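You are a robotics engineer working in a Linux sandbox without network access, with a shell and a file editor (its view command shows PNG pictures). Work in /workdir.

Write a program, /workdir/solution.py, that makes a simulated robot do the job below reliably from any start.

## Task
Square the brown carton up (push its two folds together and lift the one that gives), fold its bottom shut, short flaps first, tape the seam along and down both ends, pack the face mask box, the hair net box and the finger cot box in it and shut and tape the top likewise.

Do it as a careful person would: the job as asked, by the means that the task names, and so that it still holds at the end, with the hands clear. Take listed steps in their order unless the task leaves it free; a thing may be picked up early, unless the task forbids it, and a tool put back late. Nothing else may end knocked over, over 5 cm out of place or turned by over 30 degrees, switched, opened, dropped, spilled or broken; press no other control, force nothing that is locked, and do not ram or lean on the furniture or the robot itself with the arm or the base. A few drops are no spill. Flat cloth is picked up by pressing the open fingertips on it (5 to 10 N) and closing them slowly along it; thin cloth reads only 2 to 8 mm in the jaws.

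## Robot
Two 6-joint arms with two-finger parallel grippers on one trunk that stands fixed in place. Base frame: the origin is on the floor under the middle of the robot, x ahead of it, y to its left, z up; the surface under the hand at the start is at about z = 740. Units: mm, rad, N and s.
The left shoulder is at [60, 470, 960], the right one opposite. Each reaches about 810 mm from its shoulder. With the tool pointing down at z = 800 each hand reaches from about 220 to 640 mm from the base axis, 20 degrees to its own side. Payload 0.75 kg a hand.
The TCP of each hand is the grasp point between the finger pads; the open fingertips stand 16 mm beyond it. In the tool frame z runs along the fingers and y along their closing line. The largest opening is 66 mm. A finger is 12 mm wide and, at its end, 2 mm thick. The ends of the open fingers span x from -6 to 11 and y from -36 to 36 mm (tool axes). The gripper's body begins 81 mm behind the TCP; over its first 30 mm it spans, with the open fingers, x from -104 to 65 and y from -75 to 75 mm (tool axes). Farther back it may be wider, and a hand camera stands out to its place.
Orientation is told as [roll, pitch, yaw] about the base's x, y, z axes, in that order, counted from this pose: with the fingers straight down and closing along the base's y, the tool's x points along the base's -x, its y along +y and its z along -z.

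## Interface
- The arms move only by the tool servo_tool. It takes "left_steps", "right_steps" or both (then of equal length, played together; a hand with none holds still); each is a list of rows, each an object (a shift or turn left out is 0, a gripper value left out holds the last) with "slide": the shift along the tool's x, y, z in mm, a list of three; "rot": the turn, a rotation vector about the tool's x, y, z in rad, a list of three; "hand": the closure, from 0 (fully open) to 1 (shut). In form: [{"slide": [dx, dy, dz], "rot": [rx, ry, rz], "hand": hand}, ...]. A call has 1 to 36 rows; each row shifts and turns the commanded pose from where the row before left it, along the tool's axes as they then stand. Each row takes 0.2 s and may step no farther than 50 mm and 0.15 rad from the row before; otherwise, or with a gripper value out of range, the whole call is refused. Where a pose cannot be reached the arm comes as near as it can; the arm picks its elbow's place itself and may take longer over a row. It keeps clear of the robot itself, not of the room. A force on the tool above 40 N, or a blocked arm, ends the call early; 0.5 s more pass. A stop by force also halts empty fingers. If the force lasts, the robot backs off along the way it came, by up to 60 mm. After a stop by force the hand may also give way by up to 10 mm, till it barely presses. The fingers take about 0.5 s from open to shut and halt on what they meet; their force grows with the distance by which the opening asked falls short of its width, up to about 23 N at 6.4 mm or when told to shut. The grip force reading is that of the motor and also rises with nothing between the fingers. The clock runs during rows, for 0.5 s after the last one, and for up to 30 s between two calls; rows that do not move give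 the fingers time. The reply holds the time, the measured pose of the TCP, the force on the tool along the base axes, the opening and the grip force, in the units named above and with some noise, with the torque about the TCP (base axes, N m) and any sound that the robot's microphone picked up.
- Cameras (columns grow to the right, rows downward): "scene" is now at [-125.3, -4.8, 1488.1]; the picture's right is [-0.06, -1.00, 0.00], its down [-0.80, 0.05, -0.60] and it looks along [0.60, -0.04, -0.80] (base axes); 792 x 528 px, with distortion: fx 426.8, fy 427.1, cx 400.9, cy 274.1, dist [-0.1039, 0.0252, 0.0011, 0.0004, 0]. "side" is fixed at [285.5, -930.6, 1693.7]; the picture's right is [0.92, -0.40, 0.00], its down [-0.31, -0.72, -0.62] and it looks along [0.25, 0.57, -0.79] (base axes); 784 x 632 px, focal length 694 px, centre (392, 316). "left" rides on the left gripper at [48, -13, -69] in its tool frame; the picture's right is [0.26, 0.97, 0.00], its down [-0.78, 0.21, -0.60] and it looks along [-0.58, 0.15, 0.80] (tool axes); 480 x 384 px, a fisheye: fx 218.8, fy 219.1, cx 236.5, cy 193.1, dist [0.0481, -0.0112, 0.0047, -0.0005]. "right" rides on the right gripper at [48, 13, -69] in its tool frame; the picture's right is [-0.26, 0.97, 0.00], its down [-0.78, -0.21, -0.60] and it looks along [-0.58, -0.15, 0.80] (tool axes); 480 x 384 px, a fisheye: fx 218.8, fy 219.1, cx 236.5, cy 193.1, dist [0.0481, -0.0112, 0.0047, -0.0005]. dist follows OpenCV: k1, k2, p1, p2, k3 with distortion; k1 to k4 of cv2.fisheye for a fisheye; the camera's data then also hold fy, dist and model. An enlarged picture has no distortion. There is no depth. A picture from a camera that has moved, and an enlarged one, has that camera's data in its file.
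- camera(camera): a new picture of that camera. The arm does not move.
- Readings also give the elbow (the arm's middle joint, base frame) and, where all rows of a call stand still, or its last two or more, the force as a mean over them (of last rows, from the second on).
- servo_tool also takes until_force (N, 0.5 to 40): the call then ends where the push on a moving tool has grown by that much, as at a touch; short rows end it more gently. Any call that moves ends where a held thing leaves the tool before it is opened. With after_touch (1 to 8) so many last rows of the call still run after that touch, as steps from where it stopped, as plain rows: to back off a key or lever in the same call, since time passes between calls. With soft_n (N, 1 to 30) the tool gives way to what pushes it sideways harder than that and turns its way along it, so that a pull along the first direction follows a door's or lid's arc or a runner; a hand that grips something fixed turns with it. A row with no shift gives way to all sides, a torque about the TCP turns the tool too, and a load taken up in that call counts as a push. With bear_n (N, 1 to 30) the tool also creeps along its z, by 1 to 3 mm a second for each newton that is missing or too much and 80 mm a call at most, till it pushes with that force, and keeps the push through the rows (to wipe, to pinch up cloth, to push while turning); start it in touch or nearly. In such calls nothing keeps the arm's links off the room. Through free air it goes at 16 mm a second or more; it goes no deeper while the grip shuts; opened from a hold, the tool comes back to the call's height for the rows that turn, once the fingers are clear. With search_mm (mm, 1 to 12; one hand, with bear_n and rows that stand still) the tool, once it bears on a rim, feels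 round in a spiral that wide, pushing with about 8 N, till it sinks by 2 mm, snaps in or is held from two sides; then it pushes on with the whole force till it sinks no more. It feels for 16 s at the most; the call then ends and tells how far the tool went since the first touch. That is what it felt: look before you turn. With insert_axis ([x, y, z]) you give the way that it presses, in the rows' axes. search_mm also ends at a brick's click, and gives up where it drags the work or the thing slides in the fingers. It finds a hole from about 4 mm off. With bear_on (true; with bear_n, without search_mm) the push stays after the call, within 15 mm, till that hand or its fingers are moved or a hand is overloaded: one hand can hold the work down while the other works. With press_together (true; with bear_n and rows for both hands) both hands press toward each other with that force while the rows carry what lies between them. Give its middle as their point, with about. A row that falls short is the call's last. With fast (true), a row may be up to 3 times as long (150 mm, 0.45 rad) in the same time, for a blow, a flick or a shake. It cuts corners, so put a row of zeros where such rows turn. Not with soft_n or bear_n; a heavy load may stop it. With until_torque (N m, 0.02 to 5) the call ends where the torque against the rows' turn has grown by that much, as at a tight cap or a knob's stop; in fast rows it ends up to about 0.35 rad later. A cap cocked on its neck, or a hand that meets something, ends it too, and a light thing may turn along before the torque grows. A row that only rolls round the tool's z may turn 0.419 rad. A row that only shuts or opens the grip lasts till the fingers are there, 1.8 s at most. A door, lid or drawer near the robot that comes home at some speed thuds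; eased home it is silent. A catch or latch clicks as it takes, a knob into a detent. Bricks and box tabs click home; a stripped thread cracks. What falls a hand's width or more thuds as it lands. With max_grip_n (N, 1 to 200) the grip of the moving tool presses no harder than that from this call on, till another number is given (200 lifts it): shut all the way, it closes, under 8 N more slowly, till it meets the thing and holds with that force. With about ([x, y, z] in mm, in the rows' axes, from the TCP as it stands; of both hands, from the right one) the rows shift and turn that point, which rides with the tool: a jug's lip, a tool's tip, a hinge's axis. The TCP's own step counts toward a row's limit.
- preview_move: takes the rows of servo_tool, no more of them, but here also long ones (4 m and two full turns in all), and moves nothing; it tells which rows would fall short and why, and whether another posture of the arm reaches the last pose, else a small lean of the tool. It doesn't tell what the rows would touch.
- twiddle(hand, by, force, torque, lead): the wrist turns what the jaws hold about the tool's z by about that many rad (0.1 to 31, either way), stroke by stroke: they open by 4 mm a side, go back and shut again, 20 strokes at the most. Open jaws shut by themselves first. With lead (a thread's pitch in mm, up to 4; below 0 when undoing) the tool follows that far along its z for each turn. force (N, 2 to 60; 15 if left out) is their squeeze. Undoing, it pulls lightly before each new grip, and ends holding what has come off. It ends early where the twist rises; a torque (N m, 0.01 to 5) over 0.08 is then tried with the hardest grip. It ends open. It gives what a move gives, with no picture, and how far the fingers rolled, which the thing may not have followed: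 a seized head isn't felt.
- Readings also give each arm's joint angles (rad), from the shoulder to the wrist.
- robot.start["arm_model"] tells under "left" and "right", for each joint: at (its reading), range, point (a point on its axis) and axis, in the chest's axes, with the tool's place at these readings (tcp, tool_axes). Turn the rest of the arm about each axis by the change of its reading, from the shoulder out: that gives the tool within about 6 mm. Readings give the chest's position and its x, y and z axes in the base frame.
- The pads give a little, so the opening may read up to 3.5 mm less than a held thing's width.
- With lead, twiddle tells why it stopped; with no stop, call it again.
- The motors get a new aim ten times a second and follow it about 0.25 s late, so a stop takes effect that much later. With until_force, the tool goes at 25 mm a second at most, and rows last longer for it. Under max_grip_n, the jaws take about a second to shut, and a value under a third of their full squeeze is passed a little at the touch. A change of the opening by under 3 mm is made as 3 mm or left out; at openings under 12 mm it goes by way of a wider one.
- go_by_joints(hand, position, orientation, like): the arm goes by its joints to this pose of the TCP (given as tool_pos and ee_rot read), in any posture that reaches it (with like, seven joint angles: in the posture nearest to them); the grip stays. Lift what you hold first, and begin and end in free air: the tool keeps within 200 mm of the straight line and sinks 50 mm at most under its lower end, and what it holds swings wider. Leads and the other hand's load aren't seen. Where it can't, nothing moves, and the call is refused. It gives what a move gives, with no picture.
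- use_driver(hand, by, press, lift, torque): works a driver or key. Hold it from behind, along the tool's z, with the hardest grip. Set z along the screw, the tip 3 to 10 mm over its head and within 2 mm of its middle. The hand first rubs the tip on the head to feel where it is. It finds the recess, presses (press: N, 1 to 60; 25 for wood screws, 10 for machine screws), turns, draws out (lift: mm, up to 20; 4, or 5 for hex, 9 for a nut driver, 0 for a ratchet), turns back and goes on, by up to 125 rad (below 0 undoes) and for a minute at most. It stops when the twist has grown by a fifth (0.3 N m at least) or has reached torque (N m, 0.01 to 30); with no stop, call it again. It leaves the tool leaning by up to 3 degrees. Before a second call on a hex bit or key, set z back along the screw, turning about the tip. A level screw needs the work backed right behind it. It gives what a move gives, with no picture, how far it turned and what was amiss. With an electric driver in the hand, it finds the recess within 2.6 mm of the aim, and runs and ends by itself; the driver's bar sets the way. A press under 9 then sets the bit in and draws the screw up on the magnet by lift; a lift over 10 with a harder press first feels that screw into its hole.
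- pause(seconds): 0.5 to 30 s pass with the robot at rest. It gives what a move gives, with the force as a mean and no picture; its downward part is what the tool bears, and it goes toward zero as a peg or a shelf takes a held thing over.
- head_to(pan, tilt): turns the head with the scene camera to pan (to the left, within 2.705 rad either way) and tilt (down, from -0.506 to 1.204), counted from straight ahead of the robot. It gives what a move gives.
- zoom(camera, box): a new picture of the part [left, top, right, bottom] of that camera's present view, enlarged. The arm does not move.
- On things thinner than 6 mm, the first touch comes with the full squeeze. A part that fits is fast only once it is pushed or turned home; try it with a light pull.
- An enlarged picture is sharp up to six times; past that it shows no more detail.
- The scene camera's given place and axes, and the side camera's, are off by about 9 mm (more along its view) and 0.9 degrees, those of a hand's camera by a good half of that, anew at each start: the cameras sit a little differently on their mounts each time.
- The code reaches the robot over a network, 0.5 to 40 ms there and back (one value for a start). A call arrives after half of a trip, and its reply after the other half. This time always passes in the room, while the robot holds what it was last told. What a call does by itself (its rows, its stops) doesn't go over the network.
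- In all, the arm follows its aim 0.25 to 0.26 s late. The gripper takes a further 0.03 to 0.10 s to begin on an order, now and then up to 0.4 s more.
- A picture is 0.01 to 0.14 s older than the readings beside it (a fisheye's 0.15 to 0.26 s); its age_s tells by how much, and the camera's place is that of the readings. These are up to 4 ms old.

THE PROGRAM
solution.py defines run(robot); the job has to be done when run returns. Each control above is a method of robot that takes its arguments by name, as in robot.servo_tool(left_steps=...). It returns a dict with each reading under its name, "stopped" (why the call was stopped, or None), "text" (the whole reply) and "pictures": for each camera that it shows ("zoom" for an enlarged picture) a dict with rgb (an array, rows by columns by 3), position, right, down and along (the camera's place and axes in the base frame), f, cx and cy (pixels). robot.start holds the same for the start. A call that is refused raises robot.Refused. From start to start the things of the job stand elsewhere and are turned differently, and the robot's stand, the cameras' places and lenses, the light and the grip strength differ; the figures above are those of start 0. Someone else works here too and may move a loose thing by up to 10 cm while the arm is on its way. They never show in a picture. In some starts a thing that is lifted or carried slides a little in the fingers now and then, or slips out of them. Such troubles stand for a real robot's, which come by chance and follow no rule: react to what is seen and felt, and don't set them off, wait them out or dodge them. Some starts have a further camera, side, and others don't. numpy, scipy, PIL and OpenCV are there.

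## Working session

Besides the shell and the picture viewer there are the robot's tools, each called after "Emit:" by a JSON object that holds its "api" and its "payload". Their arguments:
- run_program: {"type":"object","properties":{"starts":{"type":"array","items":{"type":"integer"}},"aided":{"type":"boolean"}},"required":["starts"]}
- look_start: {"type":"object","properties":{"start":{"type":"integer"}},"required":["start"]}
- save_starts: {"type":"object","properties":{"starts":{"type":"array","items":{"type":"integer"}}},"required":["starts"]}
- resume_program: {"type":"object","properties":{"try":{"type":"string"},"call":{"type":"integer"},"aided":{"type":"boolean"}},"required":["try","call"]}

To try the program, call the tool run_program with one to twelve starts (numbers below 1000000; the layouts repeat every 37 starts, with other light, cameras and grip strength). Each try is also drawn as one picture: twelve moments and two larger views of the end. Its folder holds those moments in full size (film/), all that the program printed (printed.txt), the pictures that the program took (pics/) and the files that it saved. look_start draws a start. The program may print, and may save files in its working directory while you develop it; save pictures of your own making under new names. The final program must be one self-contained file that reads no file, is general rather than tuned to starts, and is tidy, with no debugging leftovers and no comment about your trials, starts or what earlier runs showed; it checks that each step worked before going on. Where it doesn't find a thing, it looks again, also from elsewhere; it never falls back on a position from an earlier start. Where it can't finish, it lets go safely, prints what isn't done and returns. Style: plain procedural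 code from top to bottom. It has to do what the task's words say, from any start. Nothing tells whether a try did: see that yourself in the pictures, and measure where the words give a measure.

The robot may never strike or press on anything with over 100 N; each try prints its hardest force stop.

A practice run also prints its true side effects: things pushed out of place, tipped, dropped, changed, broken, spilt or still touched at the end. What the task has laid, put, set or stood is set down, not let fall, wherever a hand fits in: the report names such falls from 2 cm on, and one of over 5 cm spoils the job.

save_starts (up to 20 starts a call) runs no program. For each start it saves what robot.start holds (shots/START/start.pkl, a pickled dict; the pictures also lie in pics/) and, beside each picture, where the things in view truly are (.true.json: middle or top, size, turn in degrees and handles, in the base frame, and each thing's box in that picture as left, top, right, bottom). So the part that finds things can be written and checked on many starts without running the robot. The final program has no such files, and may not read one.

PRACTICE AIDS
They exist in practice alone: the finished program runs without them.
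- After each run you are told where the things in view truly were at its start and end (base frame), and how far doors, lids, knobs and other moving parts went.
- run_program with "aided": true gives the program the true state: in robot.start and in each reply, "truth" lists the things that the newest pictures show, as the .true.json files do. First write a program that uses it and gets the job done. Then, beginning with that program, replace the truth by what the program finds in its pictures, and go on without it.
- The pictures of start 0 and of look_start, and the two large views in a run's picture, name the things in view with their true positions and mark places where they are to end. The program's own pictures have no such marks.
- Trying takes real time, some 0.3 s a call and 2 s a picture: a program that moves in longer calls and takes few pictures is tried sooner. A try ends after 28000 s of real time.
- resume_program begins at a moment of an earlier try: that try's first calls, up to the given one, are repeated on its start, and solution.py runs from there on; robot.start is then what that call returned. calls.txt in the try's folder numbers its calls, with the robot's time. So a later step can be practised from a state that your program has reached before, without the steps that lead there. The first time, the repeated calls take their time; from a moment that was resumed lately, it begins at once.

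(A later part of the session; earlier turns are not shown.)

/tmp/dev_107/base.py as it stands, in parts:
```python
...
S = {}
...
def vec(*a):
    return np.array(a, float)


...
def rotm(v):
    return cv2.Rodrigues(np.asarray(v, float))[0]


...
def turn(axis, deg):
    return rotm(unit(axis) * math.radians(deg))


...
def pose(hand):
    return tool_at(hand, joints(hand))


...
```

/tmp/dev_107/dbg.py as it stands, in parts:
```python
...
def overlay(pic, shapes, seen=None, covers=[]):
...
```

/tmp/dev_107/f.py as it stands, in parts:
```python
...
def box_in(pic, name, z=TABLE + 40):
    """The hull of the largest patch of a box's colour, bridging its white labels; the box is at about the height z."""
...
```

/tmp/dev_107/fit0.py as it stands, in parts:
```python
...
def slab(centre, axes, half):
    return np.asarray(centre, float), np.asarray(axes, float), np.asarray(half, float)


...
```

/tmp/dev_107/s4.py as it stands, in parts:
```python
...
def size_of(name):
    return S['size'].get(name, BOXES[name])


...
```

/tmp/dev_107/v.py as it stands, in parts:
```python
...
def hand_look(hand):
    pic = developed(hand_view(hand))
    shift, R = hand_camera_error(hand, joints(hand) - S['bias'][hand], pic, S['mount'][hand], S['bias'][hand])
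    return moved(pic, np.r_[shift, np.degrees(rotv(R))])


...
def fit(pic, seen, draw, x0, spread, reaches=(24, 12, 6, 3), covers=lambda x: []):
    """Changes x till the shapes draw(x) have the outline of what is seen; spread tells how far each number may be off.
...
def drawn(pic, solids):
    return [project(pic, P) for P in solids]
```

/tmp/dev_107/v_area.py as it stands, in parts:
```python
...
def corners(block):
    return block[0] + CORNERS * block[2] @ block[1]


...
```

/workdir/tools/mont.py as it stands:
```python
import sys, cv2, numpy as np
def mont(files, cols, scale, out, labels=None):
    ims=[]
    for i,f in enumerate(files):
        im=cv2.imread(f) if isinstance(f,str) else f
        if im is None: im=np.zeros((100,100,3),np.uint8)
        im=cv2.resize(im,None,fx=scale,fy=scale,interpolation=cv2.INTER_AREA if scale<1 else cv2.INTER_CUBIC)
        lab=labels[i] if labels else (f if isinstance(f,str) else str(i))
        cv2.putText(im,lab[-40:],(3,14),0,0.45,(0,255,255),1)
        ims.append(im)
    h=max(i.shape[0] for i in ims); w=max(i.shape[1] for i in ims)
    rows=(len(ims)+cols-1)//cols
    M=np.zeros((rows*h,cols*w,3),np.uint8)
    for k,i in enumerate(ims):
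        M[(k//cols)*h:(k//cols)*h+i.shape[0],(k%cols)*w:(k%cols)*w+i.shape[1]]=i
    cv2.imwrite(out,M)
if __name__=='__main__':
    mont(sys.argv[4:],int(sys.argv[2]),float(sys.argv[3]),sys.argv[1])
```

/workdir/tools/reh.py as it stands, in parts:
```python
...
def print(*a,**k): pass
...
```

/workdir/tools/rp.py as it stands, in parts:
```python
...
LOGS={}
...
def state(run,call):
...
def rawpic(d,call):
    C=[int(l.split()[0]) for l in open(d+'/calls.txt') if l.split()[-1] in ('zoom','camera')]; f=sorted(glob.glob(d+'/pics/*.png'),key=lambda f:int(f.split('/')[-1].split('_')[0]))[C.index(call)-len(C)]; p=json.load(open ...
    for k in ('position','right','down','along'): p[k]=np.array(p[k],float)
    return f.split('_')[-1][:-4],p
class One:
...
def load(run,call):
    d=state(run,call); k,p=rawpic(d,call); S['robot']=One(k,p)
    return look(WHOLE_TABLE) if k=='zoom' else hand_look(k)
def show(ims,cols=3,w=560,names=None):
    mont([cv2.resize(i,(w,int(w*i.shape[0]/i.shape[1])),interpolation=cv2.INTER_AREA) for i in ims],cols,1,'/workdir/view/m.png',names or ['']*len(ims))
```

View /workdir/view/m.png

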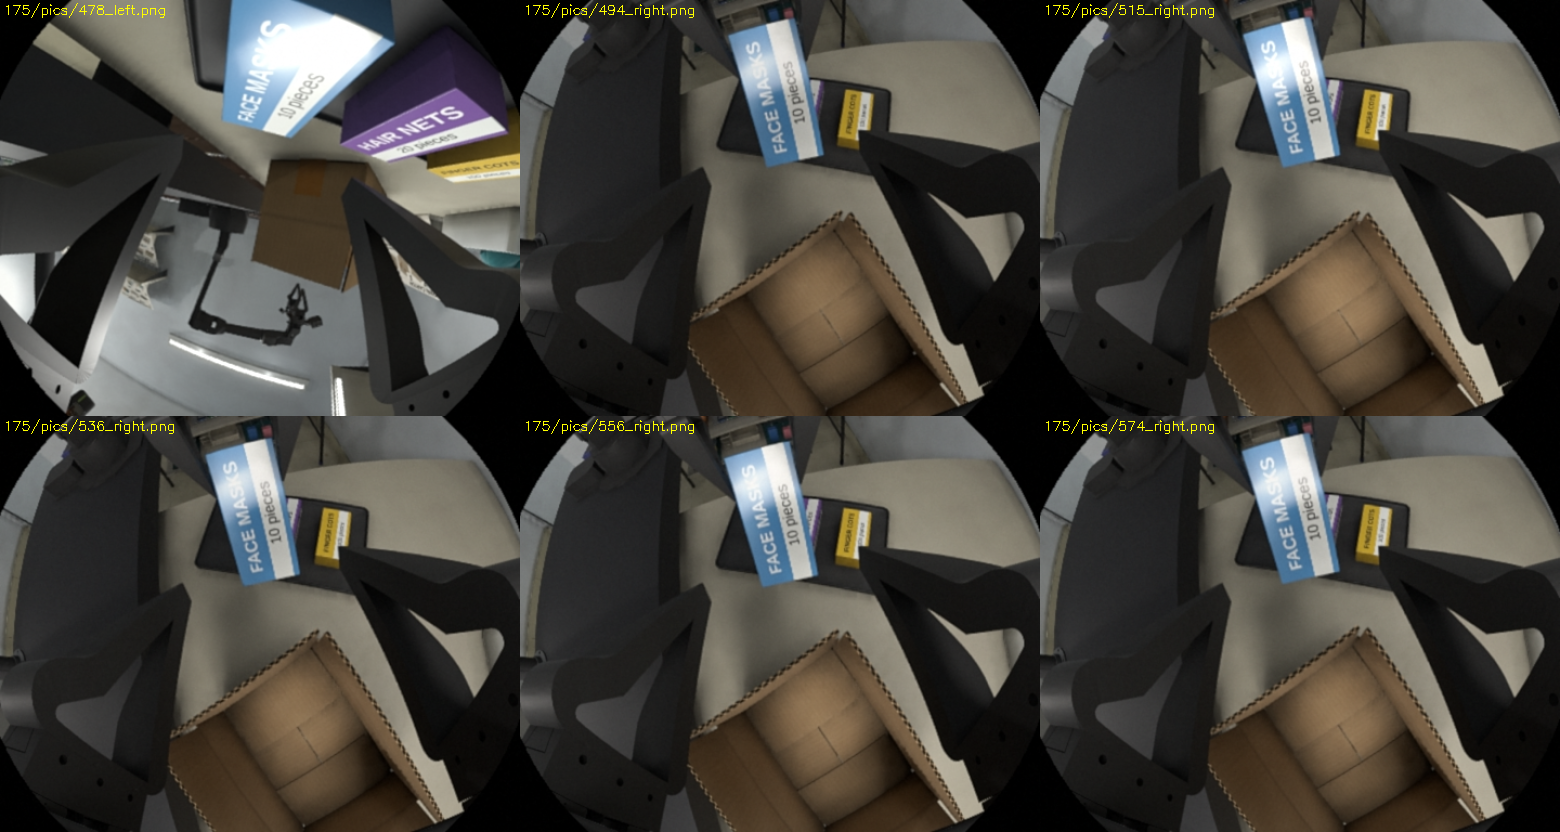

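```bash
cd /workdir; cat > /tmp/r175.py <<'E'
exec(open('/workdir/tools/rp.py').read())
import cv2
os.chdir('/tmp')
ims=[]
pic=load('108_start175',443)
print('box',S['box'], S['size'])
name='face mask'
def held(pic):
    def placed(x):
        return p + R @ S['box'][0] + axes @ x[:3], axes @ rotm(np.radians(x[3:]))
    def draw(x):
        return drawn(pic, [corners(slab(placed(x)[0], placed(x)[1].T, size_of(name) / 2))])
    p, R = pose('left')
    axes = R @ S['box'][1]
    x, _, bad = fit(pic, box_in(pic, name, p[2] + 15), draw, np.zeros(6), (10, 3, 5, 2, 7, 2), (24, 24, 12, 6, 3))
    print(x,bad,pic['position'])
    return overlay(pic, draw(x), box_in(pic,name,p[2]+15)), overlay(pic, draw(x*0), box_in(pic,name,p[2]+15))
ims+=held(pic)
for f in ('494','515'):
    d=state('108_start175',443)
    f='/workdir/runs/107_start175/pics/%s_right.png'%f
    p=json.load(open(f[:-3]+'json')); p['rgb']=cv2.imread(f)[:,:,::-1].copy()
    for k in ('position','right','down','along'): p[k]=np.array(p[k],float)
    print(p['position'],p['along'],p['right'])
    S['robot']=One('right',p)
    ims+=held(hand_look('right'))
k,p=rawpic(d,443); print(p['position'],p['along'],p['right'])
show(ims,3,520)
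E
python3 /tmp/r175.py
```

```text
box (array([-13.16,  -0.01,  25.28]), array([[ 0.61, -0.  , -0.79],
       [-0.  , -1.  ,  0.  ],
       [-0.79, -0.  , -0.61]])) {'face mask': array([115.,  52.,  42.])}
[ 2.26  0.1   1.32  0.09  1.19 -0.62] 0.1428571428571429 [ 385.    -74.48 1106.35]
[ 392.   -68.7 1110.9] [-0.17  0.24 -0.95] [ 0.95 -0.2  -0.22]
[ 2.78  1.72 -0.39 -0.18 -0.01 -0.72] 0.38636363636363635 [ 382.18  -73.6  1105.75]
[ 393.6  -68.4 1110.7] [-0.17  0.24 -0.95] [ 0.96 -0.19 -0.22]
[ 3.15  2.7  -0.56 -0.37 -0.67 -0.59] 0.3913043478260869 [ 383.77  -73.25 1105.58]
[ 394.8  -69.7 1111.4] [-0.17  0.24 -0.96] [ 0.96 -0.2  -0.22]
```

View /workdir/view/m.png

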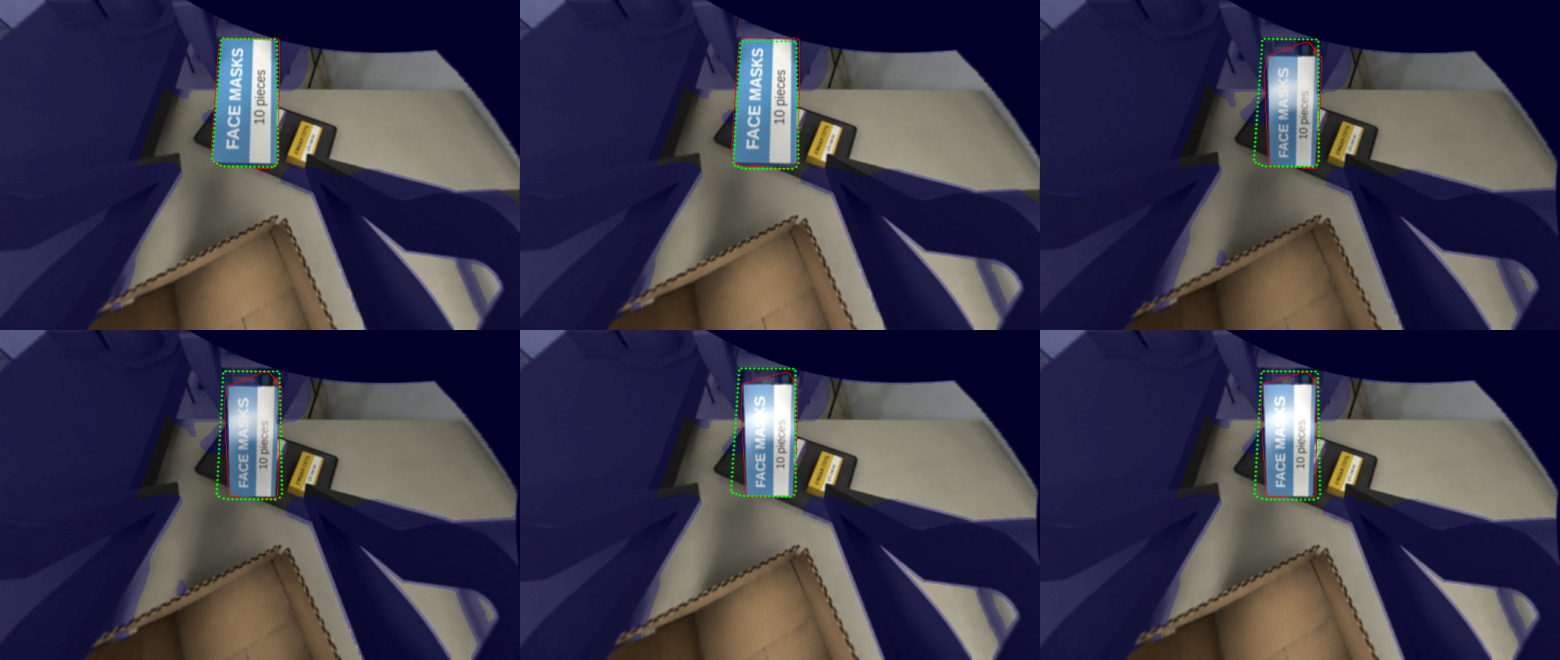

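```bash
cd /workdir; cat dev/t1.py; sed -n '/^def edges/,/^def fit/p' dev/v.py; sed -n '/^def tinted/,/^def /p' dev/f.py; grep -c HELD runs/*/notes.txt | grep -v ':0' | wc -l; ls runs/*/log.pkl | wc -l
```

```text
# ---------------------------------------------------------------- the job

def retried(action, tries):
    """Carries out an action with one set of arguments after another, till it works."""
    for arguments in tries[:-1]:
        try:
            return action(*arguments)
        except (Failed, S['robot'].Refused) as why:
            print('Once more, because', why); say(S['n'], 'AGAIN', why)
    return action(*tries[-1])


def prepare():
    """Calibrates cameras and arms, finds the things and slides the flat carton to where it can be squared up."""
    park(*HANDS)
    face_table()
    views = []
    for _ in range(2):
        survey(views)
        find_things()
        map_table()
        S['work'] = work_place()
        lay_out(*S['work'])
    S['rest'] = gun_rest()


def square(height, newtons):
    withdraw(*HANDS)
    lock_square(*square_up(lay_out(*S['work']), height, newtons))


def shut(z, creased):
    withdraw(*HANDS)
    c, e, _, _ = find_standing(z, (42 * creased, 0, 0, 0))
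    fold_short_flaps(c, e, creased)
    fold_long_flaps(c, e)
    park('right')
    S['tacked'] = False


def let_go():
    """Lays down what the hands hold and takes them out of the way."""
    for h in HANDS[::-1]:
        try:
            check_hands()
            if holding(h):
                go(h, shifted(aim(h), Z * 70), step=12, push=NOTHING)
                put_gun(S['home']) if S['carried'] == 'tape gun' else set_down(h, S['carried'])
            withdraw(h)
        except Exception as why:
            print('The %s hand is not clear: %s' % (h, why))


def run(robot):
    begin(robot); resume(robot)
    steps = [('finding the things', prepare, [()] * 2),
             ('squaring the carton up', square, [(10, 17), (8.5, 20), (11.5, 19), (10, 22)]),
             ('standing it bottom up', stand_up, [()] * 3),
             ('folding its bottom shut', shut, [(BOTTOM_UP, True)] * 3),
             ('taping its bottom', tape, [(BOTTOM_UP, 'rest', aside) for aside in (-2, 6, -10, -2)]),
             ('turning it upright', flip, [()] * 3),
             *[('packing the %s box' % name, pack, [(name,)] * 6) for name in BOXES],
             ('folding its top shut', shut, [(UPRIGHT, False)] * 3),
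             ('taping its top', tape, [(UPRIGHT, 'home', aside) for aside in (3, 11, -5, 3)]),
             ('taking the hands away', withdraw, [HANDS] * 2)]
    for k, (_, action, tries) in enumerate(steps):
        if skipped(k): continue
        try:
            retried(action, tries)
        except Exception as why:
            print('Stopped, because', why); fail_note(why)
            let_go()
            print('Not done:', ', '.join(name for name, _, _ in steps[k:]))
            return
    print('The carton is packed and taped shut.')


debug_run = run


def run(robot):
    try:
        debug_run(robot)
    finally:
        save_log()
def edges(pic, seen, u, n, reach):
    """How far from each pixel u along its normal the seen patch ends (nan if it doesn't), and whether the view is clear there."""
    def along(image, steps):
        return cv2.remap(image, np.float32(u[:, None] + n[:, None] * steps[..., None]), None, cv2.INTER_LINEAR)

    w = 3 + reach // 6
    s = np.arange(-reach - w, reach + w + 1)
    total, hidden = np.cumsum(along(seen, s), 1), np.cumsum(1 - along(pic['clear'], s), 1)
    clear = hidden[:, 2 * w:] - hidden[:, :-2 * w] < 0.5
    step = (2 * total[:, w:-w] - total[:, :-2 * w] - total[:, 2 * w:]) / w * clear
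    best = (step * (1 - 0.4 * np.abs(s[w:-w]) / reach)).argmax(1)
    fine = (best - reach + 0.5)[:, None] + np.arange(-4.5, 5.6, 0.5)
    rgb = along(pic['smooth'], fine)
    rise = np.maximum(np.diff((rgb * (rgb[:, -1:] - rgb[:, :1])).sum(2)), 1e-4)[:, 4:-4] ** 3
    off = (rise * (fine[:, 4:-5] + 0.25)).sum(1) / rise.sum(1)
    return np.where(step[np.arange(len(u)), best] > 0.4, off, np.nan), clear[:, reach]


def fit(pic, seen, draw, x0, spread, reaches=(24, 12, 6, 3), covers=lambda x: []):
69
191
```

```bash
cd /workdir; grep -h HELD runs/08[7-9]*/notes.txt runs/09*/notes.txt runs/10*/notes.txt | grep -v gun | cut -c1-110 | sort -t'd' -k2 | awk '{print}' | head -130
```

```text
523 HELD hair net [100] bad0.00 err[-0. -1. 20.]
560 HELD finger cot [100] bad0.00 err[-0. -3. 18.]
492 HELD hair net [100] bad0.00 err[-0. -4. 20.]
450 HELD face mask [100] bad0.00 err[-0. 0. 22.]
559 HELD hair net [100] bad0.00 err[-0. 1. 20.]
474 HELD face mask [100] bad0.00 err[-0. 1. 22.]
573 HELD finger cot [100] bad0.00 err[-0. 2. 18.]
504 HELD hair net [100] bad0.00 err[-0. 2. 20.]
493 HELD hair net [100] bad0.00 err[-0. 3. 20.]
458 HELD face mask [100] bad0.00 err[-0. 3. 22.]
604 HELD finger cot [100] bad0.00 err[-1. -0. 18.]
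497 HELD hair net [100] bad0.00 err[-1. -1. 20.]
509 HELD hair net [100] bad0.00 err[-1. -1. 20.]
456 HELD face mask [100] bad0.00 err[-1. -3. 22.]
557 HELD finger cot [100] bad0.00 err[-1. -4. 18.]
570 HELD finger cot [100] bad0.00 err[-1. -8. 18.]
500 HELD hair net [100] bad0.00 err[-1. 0. 20.]
467 HELD face mask [100] bad0.00 err[-1. 0. 22.]
555 HELD finger cot [100] bad0.00 err[-1. 1. 18.]
432 HELD face mask [100] bad0.00 err[-1. 1. 22.]
558 HELD hair net [100] bad0.00 err[-1. 2. 20.]
513 HELD hair net [100] bad0.00 err[-1. 3. 20.]
526 HELD hair net [100] bad0.00 err[-1. 3. 20.]
560 HELD hair net [100] bad0.00 err[-1. 3. 20.]
477 HELD face mask [100] bad0.00 err[-1. 3. 22.]
542 HELD finger cot [100] bad0.00 err[-1. 4. 18.]
472 HELD hair net [100] bad0.00 err[-1. 4. 20.]
475 HELD hair net [100] bad0.00 err[-1. 4. 20.]
604 HELD finger cot [100] bad0.00 err[-1. 5. 18.]
470 HELD face mask [100] bad0.00 err[-10. -1. 22.]
562 HELD finger cot [100] bad0.00 err[-10. -2. 18.]
529 HELD hair net [100] bad0.00 err[-10. 2. 20.]
564 HELD hair net [100] bad0.00 err[-2. -1. 20.]
543 HELD finger cot [100] bad0.00 err[-2. -2. 18.]
513 HELD hair net [100] bad0.00 err[-2. -2. 20.]
454 HELD face mask [100] bad0.00 err[-2. -2. 22.]
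506 HELD hair net [100] bad0.00 err[-2. -3. 20.]
436 HELD face mask [100] bad0.00 err[-2. -3. 22.]
494 HELD hair net [100] bad0.00 err[-2. -4. 20.]
454 HELD face mask [100] bad0.00 err[-2. -5. 22.]
609 HELD finger cot [100] bad0.00 err[-2. 1. 18.]
521 HELD face mask [100] bad0.00 err[-2. 1. 22.]
518 HELD finger cot [100] bad0.00 err[-2. 3. 18.]
561 HELD finger cot [100] bad0.00 err[-2. 3. 18.]
512 HELD hair net [100] bad0.00 err[-2. 3. 20.]
529 HELD hair net [100] bad0.00 err[-2. 3. 20.]
466 HELD face mask [100] bad0.00 err[-2. 3. 22.]
555 HELD finger cot [100] bad0.00 err[-2. 4. 18.]
503 HELD hair net [100] bad0.00 err[-2. 4. 20.]
510 HELD hair net [100] bad0.00 err[-2. 4. 20.]
454 HELD face mask [100] bad0.00 err[-2. 4. 22.]
463 HELD face mask [100] bad0.00 err[-2. 4. 22.]
457 HELD face mask [100] bad0.00 err[-2. 5. 22.]
458 HELD face mask [100] bad0.00 err[-2. 5. 22.]
484 HELD hair net [100] bad0.00 err[-3. -3. 20.]
497 HELD hair net [100] bad0.00 err[-3. -3. 20.]
555 HELD finger cot [100] bad0.00 err[-3. -5. 18.]
472 HELD face mask [100] bad0.00 err[-3. -5. 22.]
535 HELD finger cot [100] bad0.00 err[-3. -6. 18.]
460 HELD face mask [100] bad0.00 err[-3. 0. 22.]
504 HELD hair net [100] bad0.00 err[-3. 1. 20.]
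453 HELD face mask [100] bad0.00 err[-3. 1. 22.]
473 HELD face mask [100] bad0.00 err[-3. 2. 22.]
511 HELD hair net [100] bad0.00 err[-3. 3. 20.]
457 HELD face mask [100] bad0.00 err[-3. 4. 22.]
495 HELD hair net [100] bad0.00 err[-3. 6. 20.]
484 HELD face mask [99] bad0.00 err[-3. 6. 22.]
511 HELD face mask [98] bad0.00 err[-4. -1. 22.]
465 HELD face mask [100] bad0.00 err[-4. -2. 22.]
554 HELD finger cot [100] bad0.00 err[-4. -3. 18.]
509 HELD hair net [100] bad0.00 err[-4. -3. 20.]
663 HELD face mask [100] bad0.00 err[-4. 3. 22.]
522 HELD hair net [100] bad0.00 err[-4. 4. 20.]
568 HELD finger cot [100] bad0.00 err[-4. 5. 18.]
756 HELD finger cot [100] bad0.00 err[-4. 5. 18.]
515 HELD hair net [100] bad0.00 err[-5. -3. 20.]
552 HELD finger cot [100] bad0.00 err[-5. -4. 18.]
711 HELD hair net [100] bad0.00 err[-5. 3. 20.]
488 HELD face mask [98] bad0.00 err[-5. 3. 22.]
568 HELD finger cot [100] bad0.00 err[-5. 5. 18.]
610 HELD finger cot [100] bad0.00 err[-6. 1. 18.]
520 HELD hair net [100] bad0.00 err[-6. 3. 20.]
568 HELD finger cot [100] bad0.00 err[-7. 2. 18.]
470 HELD face mask [100] bad0.00 err[-7. 2. 22.]
584 HELD finger cot [100] bad0.00 err[-7. 3. 18.]
555 HELD hair net [100] bad0.00 err[-7. 4. 20.]
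507 HELD face mask [100] bad0.00 err[-7. 4. 22.]
480 HELD face mask [100] bad0.00 err[-7. 7. 22.]
519 HELD hair net [100] bad0.00 err[-8. 1. 20.]
515 HELD hair net [100] bad0.00 err[-9. -0. 20.]
478 HELD face mask [100] bad0.00 err[-9. 4. 22.]
590 HELD finger cot [100] bad0.00 err[0. -7. 18.]
430 HELD face mask [100] bad0.00 err[0. 0. 22.]
616 HELD finger cot [100] bad0.00 err[0. 3. 18.]
514 HELD face mask [100] bad0.00 err[0. 3. 22.]
608 HELD finger cot [100] bad0.00 err[0. 4. 18.]
445 HELD face mask [100] bad0.00 err[1. -0. 22.]
472 HELD face mask [100] bad0.00 err[1. -0. 22.]
547 HELD finger cot [100] bad0.00 err[1. -1. 18.]
552 HELD finger cot [100] bad0.00 err[1. -1. 18.]
607 HELD finger cot [100] bad0.00 err[1. -11. 18.]
541 HELD finger cot [100] bad0.00 err[1. -2. 18.]
499 HELD hair net [100] bad0.00 err[1. -2. 20.]
445 HELD face mask [100] bad0.00 err[1. -3. 22.]
540 HELD hair net [100] bad0.00 err[1. -7. 20.]
558 HELD hair net [100] bad0.00 err[1. -8. 20.]
489 HELD face mask [100] bad0.00 err[1. -9. 22.]
544 HELD hair net [100] bad0.00 err[1. 1. 20.]
591 HELD finger cot [100] bad0.00 err[1. 2. 18.]
449 HELD face mask [100] bad0.00 err[1. 2. 22.]
445 HELD face mask [100] bad0.00 err[1. 4. 22.]
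564 HELD finger cot [100] bad0.00 err[1. 5. 18.]
549 HELD finger cot [100] bad0.00 err[10. 1. 18.]
502 HELD hair net [100] bad0.00 err[10. 1. 20.]
553 HELD finger cot [99] bad0.00 err[11. -9. 18.]
525 HELD hair net [100] bad0.00 err[11. 0. 20.]
457 HELD face mask [100] bad0.00 err[11. 0. 22.]
575 HELD finger cot [100] bad0.00 err[11. 1. 18.]
482 HELD face mask [100] bad0.00 err[11. 1. 22.]
583 HELD finger cot [100] bad0.00 err[11. 4. 18.]
633 HELD face mask [100] bad0.00 err[12. -1. 22.]
569 HELD finger cot [100] bad0.00 err[12. 1. 18.]
533 HELD hair net [100] bad0.00 err[12. 1. 20.]
679 HELD hair net [100] bad0.00 err[12. 1. 20.]
724 HELD finger cot [100] bad0.00 err[12. 2. 18.]
477 HELD face mask [100] bad0.00 err[13. 0. 22.]
479 HELD face mask [100] bad0.00 err[13. 1. 22.]
547 HELD finger cot [100] bad0.00 err[2. -0. 18.]
494 HELD hair net [100] bad0.00 err[2. -0. 20.]
539 HELD finger cot [100] bad0.00 err[2. -1. 18.]
```

```bash
cd /workdir; cat > /tmp/r175b.py <<'E'
exec(open('/workdir/tools/rp.py').read())
import cv2,re
os.chdir('/tmp')
cases=[]
for f in sorted(glob.glob('/workdir/runs/*/notes.txt')):
    run=f.split('/')[-2]
    if int(run[:3])<92 or not os.path.exists(f.replace('notes.txt','log.pkl')): continue
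    for l in open(f):
        m=re.match(r'(\d+) HELD (face mask|hair net|finger cot) \[([^\]]*)\]',l)
        if m and len(m[3].split())==6: cases.append((run,int(m[1]),m[2]))
out=[]
keep=None
for run,call,name in cases:
    try:
        pic=load(run,call)
    except Exception as e:
        print(run,call,'skip',repr(e)[:60]); continue
    p,R=pose('left'); axes=R@S['box'][1]
    t=[t for t in S.get('truth',[]) if name+' box' in t['name']]
    out.append(dict(run=run,call=call,name=name,pic={k:(v.astype(np.float16) if k in('none',) else v) for k,v in pic.items()},c=p+R@S['box'][0],axes=axes,z=p[2]+15,size=size_of(name),truth=t[0] if t else None))
    pickle.dump(out[-1],open('/tmp/held/%s_%d.pkl'%(run,call),'wb')); out.clear()
    for k in list(LOGS):
        if run not in k: del LOGS[k]
for f in ('494','515','536','556','574','592'):
    d=state('108_start175',443); name='face mask'
    g='/workdir/runs/107_start175/pics/%s_right.png'%f
    q=json.load(open(g[:-3]+'json')); q['rgb']=cv2.imread(g)[:,:,::-1].copy()
    for k in ('position','right','down','along'): q[k]=np.array(q[k],float)
    S['robot']=One('right',q); pic=hand_look('right')
    p,R=pose('left'); axes=R@S['box'][1]
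    pickle.dump(dict(run='107_175',call=int(f),name=name,pic=pic,c=p+R@S['box'][0],axes=axes,z=p[2]+15,size=size_of(name),truth=None),open('/tmp/held/107_175_%s.pkl'%f,'wb'))
E
mkdir -p /tmp/held; time python3 /tmp/r175b.py | tail -5; ls /tmp/held | wc -l; du -sh /tmp/held; df -h /tmp | tail -1
```

```text
133
1.3G	/tmp/held
/dev/vda        252G   17G   65G  21% /
real	0m32.970s
user	0m25.253s
sys	0m4.172s
```

```bash
cd /workdir; cat > /tmp/r175c.py <<'E'
exec(open('/workdir/tools/rp.py').read())
os.chdir('/tmp')
np.set_printoptions(precision=0)
rows=[]
for f in sorted(glob.glob('/tmp/held/*.pkl')):
    k=pickle.load(open(f,'rb')); pic,name,axes=k['pic'],k['name'],k['axes']
    def placed(x): return k['c'] + axes @ x[:3], axes @ rotm(np.radians(x[3:]))
    def draw(x): return drawn(pic, [corners(slab(placed(x)[0], placed(x)[1].T, k['size'] / 2))])
    seen=box_in(pic,name,k['z'])
    res=[fit(pic,seen,draw,vec(0,0,dz,0,0,0),(10,3,5,2,7,2),(24,24,12,6,3)) for dz in (0,-12,-24)]
    t=k['truth']
    tz=(axes.T@(np.array(t['centre'])-k['c'])) if t and 'centre' in t else None
    rows.append((k['run'],k['call'],name,res,tz))
    print(k['run'][:3],k['run'].split('t')[-1],k['call'],name[:4],' | '.join('%s %.2f'%(np.round(x[[0,2,4]]).astype(int),b) for x,_,b in res),'T',None if tz is None else np.round(tz).astype(int))
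pickle.dump(rows,open('/tmp/heldrows.pkl','wb'))
E
time python3 /tmp/r175c.py > /tmp/held.txt; python3 - <<'E'
import pickle,numpy as np
R=pickle.load(open('/tmp/heldrows.pkl','rb'))
b=np.array([[r[2] for r in x[3]] for x in R]); z=np.array([[r[0][2] for r in x[3]] for x in R])
print(np.percentile(b[:,0],[10,50,90,100]), np.percentile(z[:,0],[0,10,50,90,100]))
L=open('/tmp/held.txt').read().split('\n')
for i,l in enumerate(L[:-1]):
    if b[i,0]>0.27 or (b[i].argmin()>0 and abs(z[i,b[i].argmin()]-z[i,0])>4): print(l)
print(L[0],L[1],L[2],sep='\n')
E
```

```text
[0.0557652  0.07692308 0.13636364 1.        ] [-5.80206834 -3.07353095 -0.84172695  0.92235024  2.81445338]
092 60 500 hair [0 0 0] 1.00 | [  0 -12   0] 1.00 | [  0 -24   0] 1.00 T [  -5 -117 -211]
094 108 443 face [-3 -3  0] 0.10 | [-3 -7  4] 0.08 | [ -3 -25   0] 0.58 T [-8  1  0]
095 116 738 fing [ 1 -4 -3] 0.09 | [ 3 -9  2] 0.08 | [  4 -24  -1] 0.59 T [-4 -3  1]
107 107_175 494 face [3 0 0] 0.39 | [  4 -13   0] 0.41 | [  4 -24  -1] 0.42 T None
107 107_175 515 face [ 3 -1 -1] 0.39 | [  4 -13   0] 0.40 | [  5 -24  -1] 0.45 T None
107 107_175 536 face [ 3 -1 -1] 0.44 | [  3 -12  -1] 0.43 | [  4 -24  -1] 0.41 T None
107 107_175 556 face [ 3 -1  0] 0.39 | [  3 -12  -1] 0.38 | [  4 -25  -1] 0.42 T None
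107 107_175 574 face [2 0 0] 0.41 | [  3 -13   0] 0.38 | [  4 -24  -1] 0.42 T None
107 107_175 592 face [ 3 -1  0] 0.37 | [  3 -12  -1] 0.38 | [  4 -24   0] 0.39 T None
092 55 454 face [ 2 -1  0] 0.07 | [ 3 -6  5] 0.37 | [  4 -21   4] 0.70 T [ 6  0 -2]
092 55 494 hair [ 1 -1  0] 0.06 | [ 3 -6  4] 0.22 | [  3 -24  -1] 0.62 T [ 5  1 -1]
092 55 534 fing [ 0 -1 -1] 0.11 | [ 2 -7  4] 0.27 | [  2 -24  -1] 0.60 T [ 6  1 -2]
real	0m8.474s
user	0m7.775s
sys	0m0.913s
```

```bash
cd /workdir; cat > /tmp/r175d.py <<'E'
exec(open('/workdir/tools/rp.py').read())
os.chdir('/tmp')
ims=[]
for f in ('/tmp/held/108_start175_443.pkl','/tmp/held/107_175_515.pkl'):
    k=pickle.load(open(f,'rb')); pic,name,axes=k['pic'],k['name'],k['axes']
    def placed(x): return k['c'] + axes @ x[:3], axes @ rotm(np.radians(x[3:]))
    def draw(x): return drawn(pic, [corners(slab(placed(x)[0], placed(x)[1].T, k['size'] / 2))])
    seen=box_in(pic,name,k['z'])
    print(seen.shape, pic['f'], pic['position'], k['c'], k['truth'])
    for dz in (0,-24):
        x,_,b=fit(pic,seen,draw,vec(0,0,dz,0,0,0),(10,3,5,2,7,2),(24,24,12,6,3)); print(x,b)
        o=overlay(pic,draw(x),seen); h,w=o.shape[:2]
        ims.append(cv2.resize(o[int(h*.03):int(h*.6),int(w*.33):int(w*.63)],None,fx=2,fy=2))
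show(ims,4,380)
E
python3 /tmp/r175d.py
```

```text
(448, 704) 250.0 [ 385.    -74.48 1106.35] [374.03  44.22 966.59] {'name': 'face mask box', 'centre': [374.0, 47.0, 966.0], 'size': [115.0, 52.0, 42.0], 'yaw': 89.0, 'tilt': 17, 'foot_top_z': [929.0, 1004.0]}
[ 2.26  0.1   1.32  0.09  1.19 -0.62] 0.1428571428571429
[  3.08  -1.98 -23.31   0.31  -1.64  -0.54] 0.6086956521739131
(448, 704) 250.0 [ 383.77  -73.25 1105.58] [374.03  44.22 966.59] None
[ 3.15  2.7  -0.56 -0.37 -0.67 -0.59] 0.3913043478260869
[  5.     0.35 -23.91  -0.05  -0.83  -0.07] 0.4528301886792453
```

View /workdir/view/m.png

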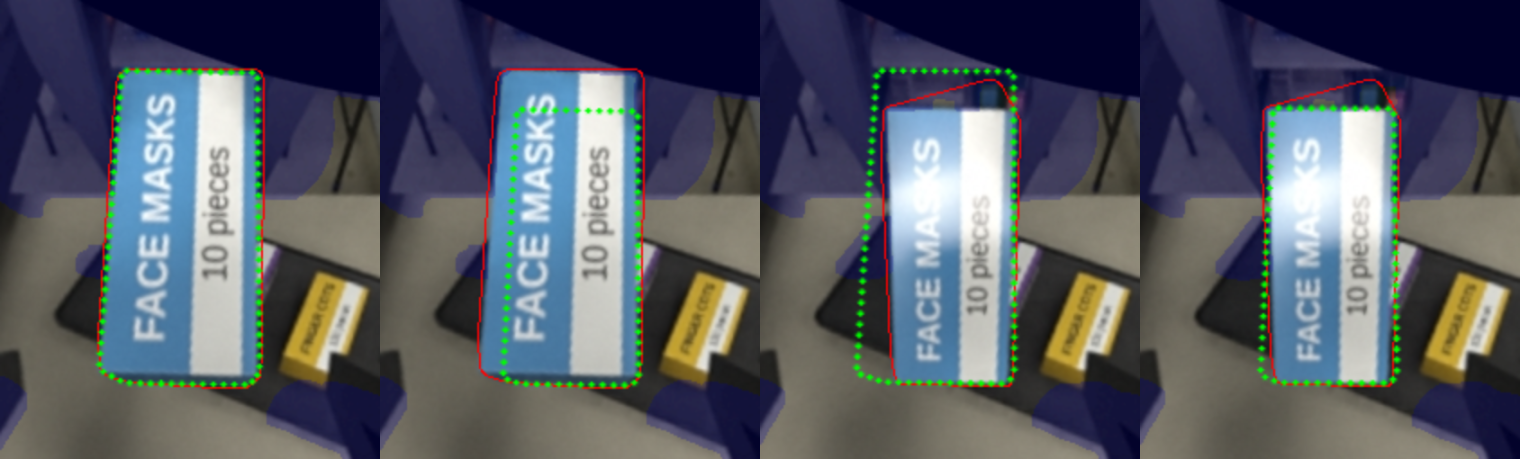

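```bash
cd /workdir; cat > /tmp/r175e.py <<'E'
exec(open('/workdir/tools/rp.py').read())
os.chdir('/tmp')
np.set_printoptions(precision=0)
for f in sorted(glob.glob('/tmp/held/107_175*'))[:3]:
    k=pickle.load(open(f,'rb')); pic,name,axes=k['pic'],k['name'],k['axes']
    def placed(x): return k['c'] + axes @ x[:3], axes @ rotm(np.radians(x[3:]))
    def draw(x): return drawn(pic, [corners(slab(placed(x)[0], placed(x)[1].T, k['size'] / 2))])
    seen=box_in(pic,name,k['z'])
    res=[]
    for dx in (-10,0,10):
      for dz in (0,-10,-20,-30,-40):
        for pt in (-45,-30,-15,0,15):
            x,_,b=fit(pic,seen,draw,vec(dx,0,dz,0,pt,0),(10,3,5,2,7,2),(24,24,12,6,3)); res.append((b,dx,dz,pt,x))
    res.sort(key=lambda r:r[0])
    print(f)
    for r in res[:7]: print('%.2f'%r[0],r[1:4],r[4])
d=state('108_start175',443); p,R=pose('left'); print(axes.T@(p-k['c']), axes)
E
python3 /tmp/r175e.py
```

```text
/tmp/held/107_175_494.pkl
0.14 (-10, -20, -30) [  6.  -1. -21.  -0. -33.   0.]
0.14 (0, -20, -30) [  6.  -1. -22.  -0. -32.   0.]
0.16 (0, -20, -45) [  3.  -0. -20.  -0. -45.   0.]
0.16 (10, -20, -30) [  6.  -1. -22.  -0. -32.   0.]
0.16 (-10, -20, -45) [  2.  -0. -20.  -0. -47.   0.]
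0.18 (-10, -30, -15) [  7.  -1. -31.   0. -16.   0.]
0.18 (0, -30, -15) [  7.  -1. -31.   0. -17.   0.]
/tmp/held/107_175_515.pkl
0.10 (10, -10, -30) [  6.  -1. -12.  -0. -32.   0.]
0.11 (-10, -20, -30) [  7.   0. -21.  -0. -32.  -0.]
0.11 (0, -20, -30) [  7.  -0. -21.  -0. -32.  -0.]
0.11 (10, -20, -30) [  7.  -0. -21.  -0. -31.  -0.]
0.12 (-10, -10, -30) [  6.  -0. -11.  -0. -33.   0.]
0.12 (0, -10, -45) [  2.   1. -11.  -0. -46.  -0.]
0.12 (0, -10, -30) [  6.  -0. -12.  -0. -33.   0.]
/tmp/held/107_175_536.pkl
0.14 (10, -20, -45) [  3.   0. -20.   0. -43.  -0.]
0.16 (10, -30, -15) [  7.  -0. -31.  -0. -17.   0.]
0.16 (-10, -20, -45) [  2.   1. -19.  -0. -46.  -0.]
0.16 (-10, -30, -30) [  7.   0. -30.  -0. -30.  -0.]
0.16 (0, -20, -30) [  6.   0. -22.  -0. -33.   0.]
0.16 (0, -30, -30) [  7.   0. -30.  -0. -30.  -1.]
0.16 (10, -20, -30) [  6.   0. -22.  -0. -32.   0.]
[28.  0.  5.] [[-0. -1. -0.]
 [ 1.  0. -0.]
 [ 0. -0.  1.]]
```

```bash
cd /workdir; for f in holding check_hands withdraw unload jaws find_box hovering; do sed -n "/^def $f(/,/^def /p" dev/*.py | head -n -1 | sed '/^$/d'; done; sed -n '/^def stow/,/^def pack/p' dev/s4.py; cat tools/res.py
```

```text
def holding(hand):
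    return len(S['held'][hand]) > 0
def check_hands():
    """Notes a thing that has slipped out of a hand, and where it may have fallen."""
    for h in filter(holding, HANDS):
        go(h, aim(h), grip=0, rest=5)
        if width(h) < 15:
            unload(h)
            S['fallen'].add(S['carried'])
            S['place'][S['carried'] + ' box' * (S['carried'] in BOXES)] = pose(h)[0] * (1, 1, 0)
def withdraw(*hands):
    """Opens empty hands where they are near something, backs them off and parks them."""
    def room(to):
        q = arm_joints(h, *in_reach(h, to), S['q'][h])
        return -9 if q is None else min(0.05, margin(q), body_gap(balls(h, q)[:-3]) / 200)
    for h in hands:
        if gap_to(balls(h, joints(h))[:-10], list(S['things'].values())) < 25:
            go(h, aim(h), grip=min(66, width(h) + 25), rest=2, push=NOTHING)
            go(h, max([backed(aim(h), 60), shifted(backed(aim(h), 30), Z * 50), shifted(aim(h), Z * 50)], key=room), step=12)
    park(*hands)
import math
import numpy as np
import cv2
from scipy.spatial.transform import Rotation
from scipy.optimize import least_squares
S = {}
HANDS = ('left', 'right')
DOWN = np.diag([-1.0, 1.0, -1.0])
X, Y, Z = np.eye(3)
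SIDE = {'left': 1.0, 'right': -1.0}
LIMITS = np.array([[-3.054, 3.054], [-1.815, 1.221], [0.035, 3.106], [-3.054, 3.054], [-1.832, 2.199], [-3.054, 3.054]])
def unload(hand):
    S['load'][hand], S['point'][hand], S['held'][hand] = (0.0, np.zeros(3)), Z * 16, np.zeros((0, 4))
def jaws(hand, opening, **options):
    drive({hand: [S['q'][hand]]}, grip={hand: opening}, **options)
def settle(*hands, within=1.5):
def jaws(hand, opening, **options):
    return go(hand, S['aim'][hand], grip=opening, **options)
def project(pic, P):
def jaws(hand, opening, **options):
    return drive({hand: [S['q'][hand]]}, grip={hand: opening}, **options)
def find_box(name):
    t = known(name + ' box')
    S['things'][name] = upright(t['centre'], heading(t['yaw']), vec(*t['size']) / 2)
    return vec(*t['centre']), heading(t['yaw'])
def find_all():
def find_box(name, **options):
    """The middle and the long direction of a box; one that has fallen may lie higher and tilted."""
    spread = (12, 8, 8) if name in S['fallen'] else (1, 0.5, 0.5)
    x = locate(name + ' box', lambda x: [corners(box_block(name, *x))], lambda pic: box_in(pic, name),
               spread, (4, 0, 0), most=0.5, **options)
    S['things'][name] = box_block(name, *x)
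    return S['things'][name][0], heading(x[2])
def hovering(at, find, hover, hand=None, free=HANDS, within=7):
    """Brings the hands over a thing that was just found, again if it has been moved meanwhile. A named hand's camera has the last word."""
    for _ in range(5):
        hover(*at)
        before, stood, at = at, np.hstack(list(S['q'].values())), find(free=free, hand=hand)
        if np.linalg.norm(at[0] - before[0]) + 100 * np.linalg.norm(at[1] - before[1]) < (20 if hand else within):
            if np.any(stood != np.hstack(list(S['q'].values()))):
                hover(*before)
            return at if hand else before
    raise Failed('a thing does not stay where it is')
LONG, SHORT, HALF, FLAP, CARD = 240.0, 170.0, 51.0, 86.0, 3.5
def stow(name, c, e):
    """Lowers the box in the right hand into the carton, lets go, and looks whether it lies there."""
    def at(s, z):
        return box_at(c + e * np.sign(along) * s + Z * (z + size_of(name)[2] / 2 - 45), level(e * np.sign(along)))

    def hover(*carton):
        nonlocal c, e
        c, e = carton
        enter('right', [at(40, 215), at(abs(along), floor)], pace=0.08, rest=2)

    along, floor = berth(name)
    c, e = hovering((c, e), find_open, hover, free=['left'], within=12)
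    go('right', at(40, 130), step=15)
    settle('right'); bnote('over', name, 'right')
    go('right', at(40, 100), at(abs(along), 90), at(abs(along), floor + 12), step=10); bnote('in', name, 'right')
    go('right', at(abs(along), floor - 3), step=4, rest=1); bnote('down', name, 'right')
    jaws('right', 66)
    unload('right')
    S['place'][name + ' box'] = vec(*(c + e * along)[:2], azimuth(e))
    go('right', at(abs(along), floor + 45), at(40, 130), at(40, 200), step=15, rest=2); bnote('left', name, 'right')
    pic, top = hand_look('right'), c + e * along + Z * (floor + size_of(name)[2] - 45)
    share = sampled(pic, box_in(pic, name, top[2]), top + table_grid(range(-15, 16, 5), range(-15, 16, 5), 0)).mean(); held_note(name, pic, drawn(pic, [corners(upright(top, e, (15, 15, 1)))]), vec(share * 100), 0, top)
    if share < 0.3:
        raise Failed('the %s box is not seen in the carton' % name)
    S['packed'][name] = along, floor


def pack(name):
import sys,pickle,base64,subprocess,glob
run,call=sys.argv[1],int(sys.argv[2])
run=glob.glob('/workdir/runs/'+run+'*')[0]
L=pickle.load(open(run+'/log.pkl','rb'))
st=None
for i,l in enumerate(L):
    s=pickle.loads(l[2]) if len(l)>2 else {'aim':l[1],'n':i+1}
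    if 'left_tool_pos' in l[0]: last=l[0]
    if s['n']==call: st=s; break
subprocess.run(['/workdir/mk.sh']+sys.argv[3:])
open('/workdir/solution.py','a').write('\nSTATE = %r\nLAST = %r\n'%(base64.b64encode(pickle.dumps(st)),base64.b64encode(pickle.dumps(last))))
print(run.split('/')[-1],call)
subprocess.run(['python3','/workdir/tools/dry.py',sys.argv[1],sys.argv[2]])
```

```bash
cd /workdir; cat > /tmp/r175f.py <<'E'
exec(open('/workdir/tools/rp.py').read())
os.chdir('/tmp')
np.set_printoptions(precision=0)
n=0;gaps=[]
for f in sorted(glob.glob('/tmp/held/*.pkl')):
    k=pickle.load(open(f,'rb')); pic,name,axes=k['pic'],k['name'],k['axes']
    def placed(x): return k['c'] + axes @ x[:3], axes @ rotm(np.radians(x[3:]))
    def draw(x): return drawn(pic, [corners(slab(placed(x)[0], placed(x)[1].T, k['size'] / 2))])
    seen=box_in(pic,name,k['z'])
    grip=vec(min(28,k['size'][0]/2-17),0,5)
    res=[fit(pic,seen,draw,np.r_[grip-turn(Y,a)@grip,0,a,0],(10,3,5,2,7,2),(24,24,12,6,3)) for a in (0,-20,-40)]
    sc=[b+abs(x[4])/300 for x,_,b in res]
    i=int(np.argmin(sc))
    x=res[i][0]
    if abs(x[4])>5 or res[i][2]>0.2: print(f[10:-4],name,i,[(int(r[0][4]),round(r[2],2)) for r in res], k['truth'] and k['truth']['tilt'])
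    else: gaps.append(min([s for s,r in zip(sc,res) if abs(r[0][4])>14]+[9])-sc[i])
print(len(gaps),np.round(np.percentile(gaps,[0,5,50])*100))
E
python3 /tmp/r175f.py
```

```text
092_start60_500 hair net 0 [(0, np.float64(1.0)), (-20, np.float64(1.0)), (-40, np.float64(1.0))] 0
095_start121_492 face mask 0 [(-7, np.float64(0.04)), (-10, np.float64(0.06)), (-29, np.float64(0.21))] 26
104_start166_531 finger cot 0 [(0, np.float64(0.26)), (-19, np.float64(0.58)), (-39, np.float64(0.6))] 18
107_175_494 face mask 2 [(0, np.float64(0.39)), (-20, np.float64(0.41)), (-40, np.float64(0.18))] None
107_175_515 face mask 2 [(0, np.float64(0.39)), (-19, np.float64(0.45)), (-39, np.float64(0.15))] None
107_175_536 face mask 2 [(0, np.float64(0.44)), (-20, np.float64(0.36)), (-40, np.float64(0.14))] None
107_175_556 face mask 2 [(0, np.float64(0.39)), (-21, np.float64(0.49)), (-38, np.float64(0.18))] None
107_175_574 face mask 2 [(0, np.float64(0.41)), (-21, np.float64(0.44)), (-40, np.float64(0.13))] None
107_175_592 face mask 2 [(0, np.float64(0.37)), (-20, np.float64(0.37)), (-39, np.float64(0.13))] None
124 [ 2. 13. 31.]
```

```bash
cd /workdir; sed -n "/^def best_of(/,/^def /p" dev/*.py | head -n -1 | tail -18; tail -12 runs/106*/solution.py | cut -c1-200; sed -n '/^def resume/,/^def /p' dev/dbg.py; sed -n '/^def box_block/,/^def /p' dev/f.py; sed -n '436,446p' runs/108_start175/calls.txt
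```

```text
def best_of(places, cost, merit):
    """The place with the highest merit, which is 1 at most, less its cost."""
    best = (-99, None)
    for place in sorted(places, key=cost):
        if 1 - cost(place) <= best[0]:
            break
        value = 1
        for part in merit(place):
            value = min(value, part)
            if value - cost(place) <= best[0]:
                break
        best = max(best, (value - cost(place), place), key=lambda b: b[0])
    return best[1]



def run(robot):
    try:
        debug_run(robot)
    finally:
        save_log()
PATCH = """S['stage'] = 9; S['gape'] = 0
if 'DRY' not in globals():
    resync('right'); S['loose'].add('right'); tie('right'); S['sent']['left'] = S['sent']['left']; find_held_gun()"""

STATE = b'gASVMOoAAAAAAAB9lCiMBWhlYXJklF2UKIwAlIwDcmlwlIwDcmlwlGgDaAOMBHNuYXCUaANoA2gDaANoA2gDaANoA2gDaANoA2gDaANoA2gDaANoA2gDaANoA2gDaANoA2gDaANoA2gDaANoA2gDaANoA2gDaANoA2gDaANoA2gDaANoA2gDaANoA2gDaA
LAST = b'gASVVxMAAAAAAAB9lCiMB3N0b3BwZWSUTowEdGV4dJRYcQMAAHQ6IDEwNTAuMwpsZWZ0X3Rvb2xfcG9zOiBbMzU1LjEsIC0xMDUuMywgODU2LjFdCmxlZnRfZWVfcm90OiBbLTAuMDI4LCAtMC44MzYsIC0xLjA1OV0KbGVmdF93cmlzdF9mb3JjZTogWy0
def resume(robot):
    if 'STATE' in globals():
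        restore(robot)
        exec(PATCH)
    S['first'] = S.get('stage', -1) + 1


def skipped(k):
def box_block(name, x, y, yaw, foot=4, pitch=0, roll=0):
    half, axes = size_of(name) / 2, level(heading(yaw)) @ turn(Y, pitch) @ turn(X, roll)
    return slab((x, y, TABLE + foot + half[2]), axes.T, half)


def tray_block(x, y, yaw):
436 717.9 s servo_tool
437 721.3 s servo_tool
438 722.2 s servo_tool
439 723.1 s servo_tool
440 724.0 s servo_tool
441 725.0 s servo_tool
442 725.9 s servo_tool
443 725.9 s camera
444 727.6 s servo_tool
445 728.5 s servo_tool
446 730.2 s servo_tool
```

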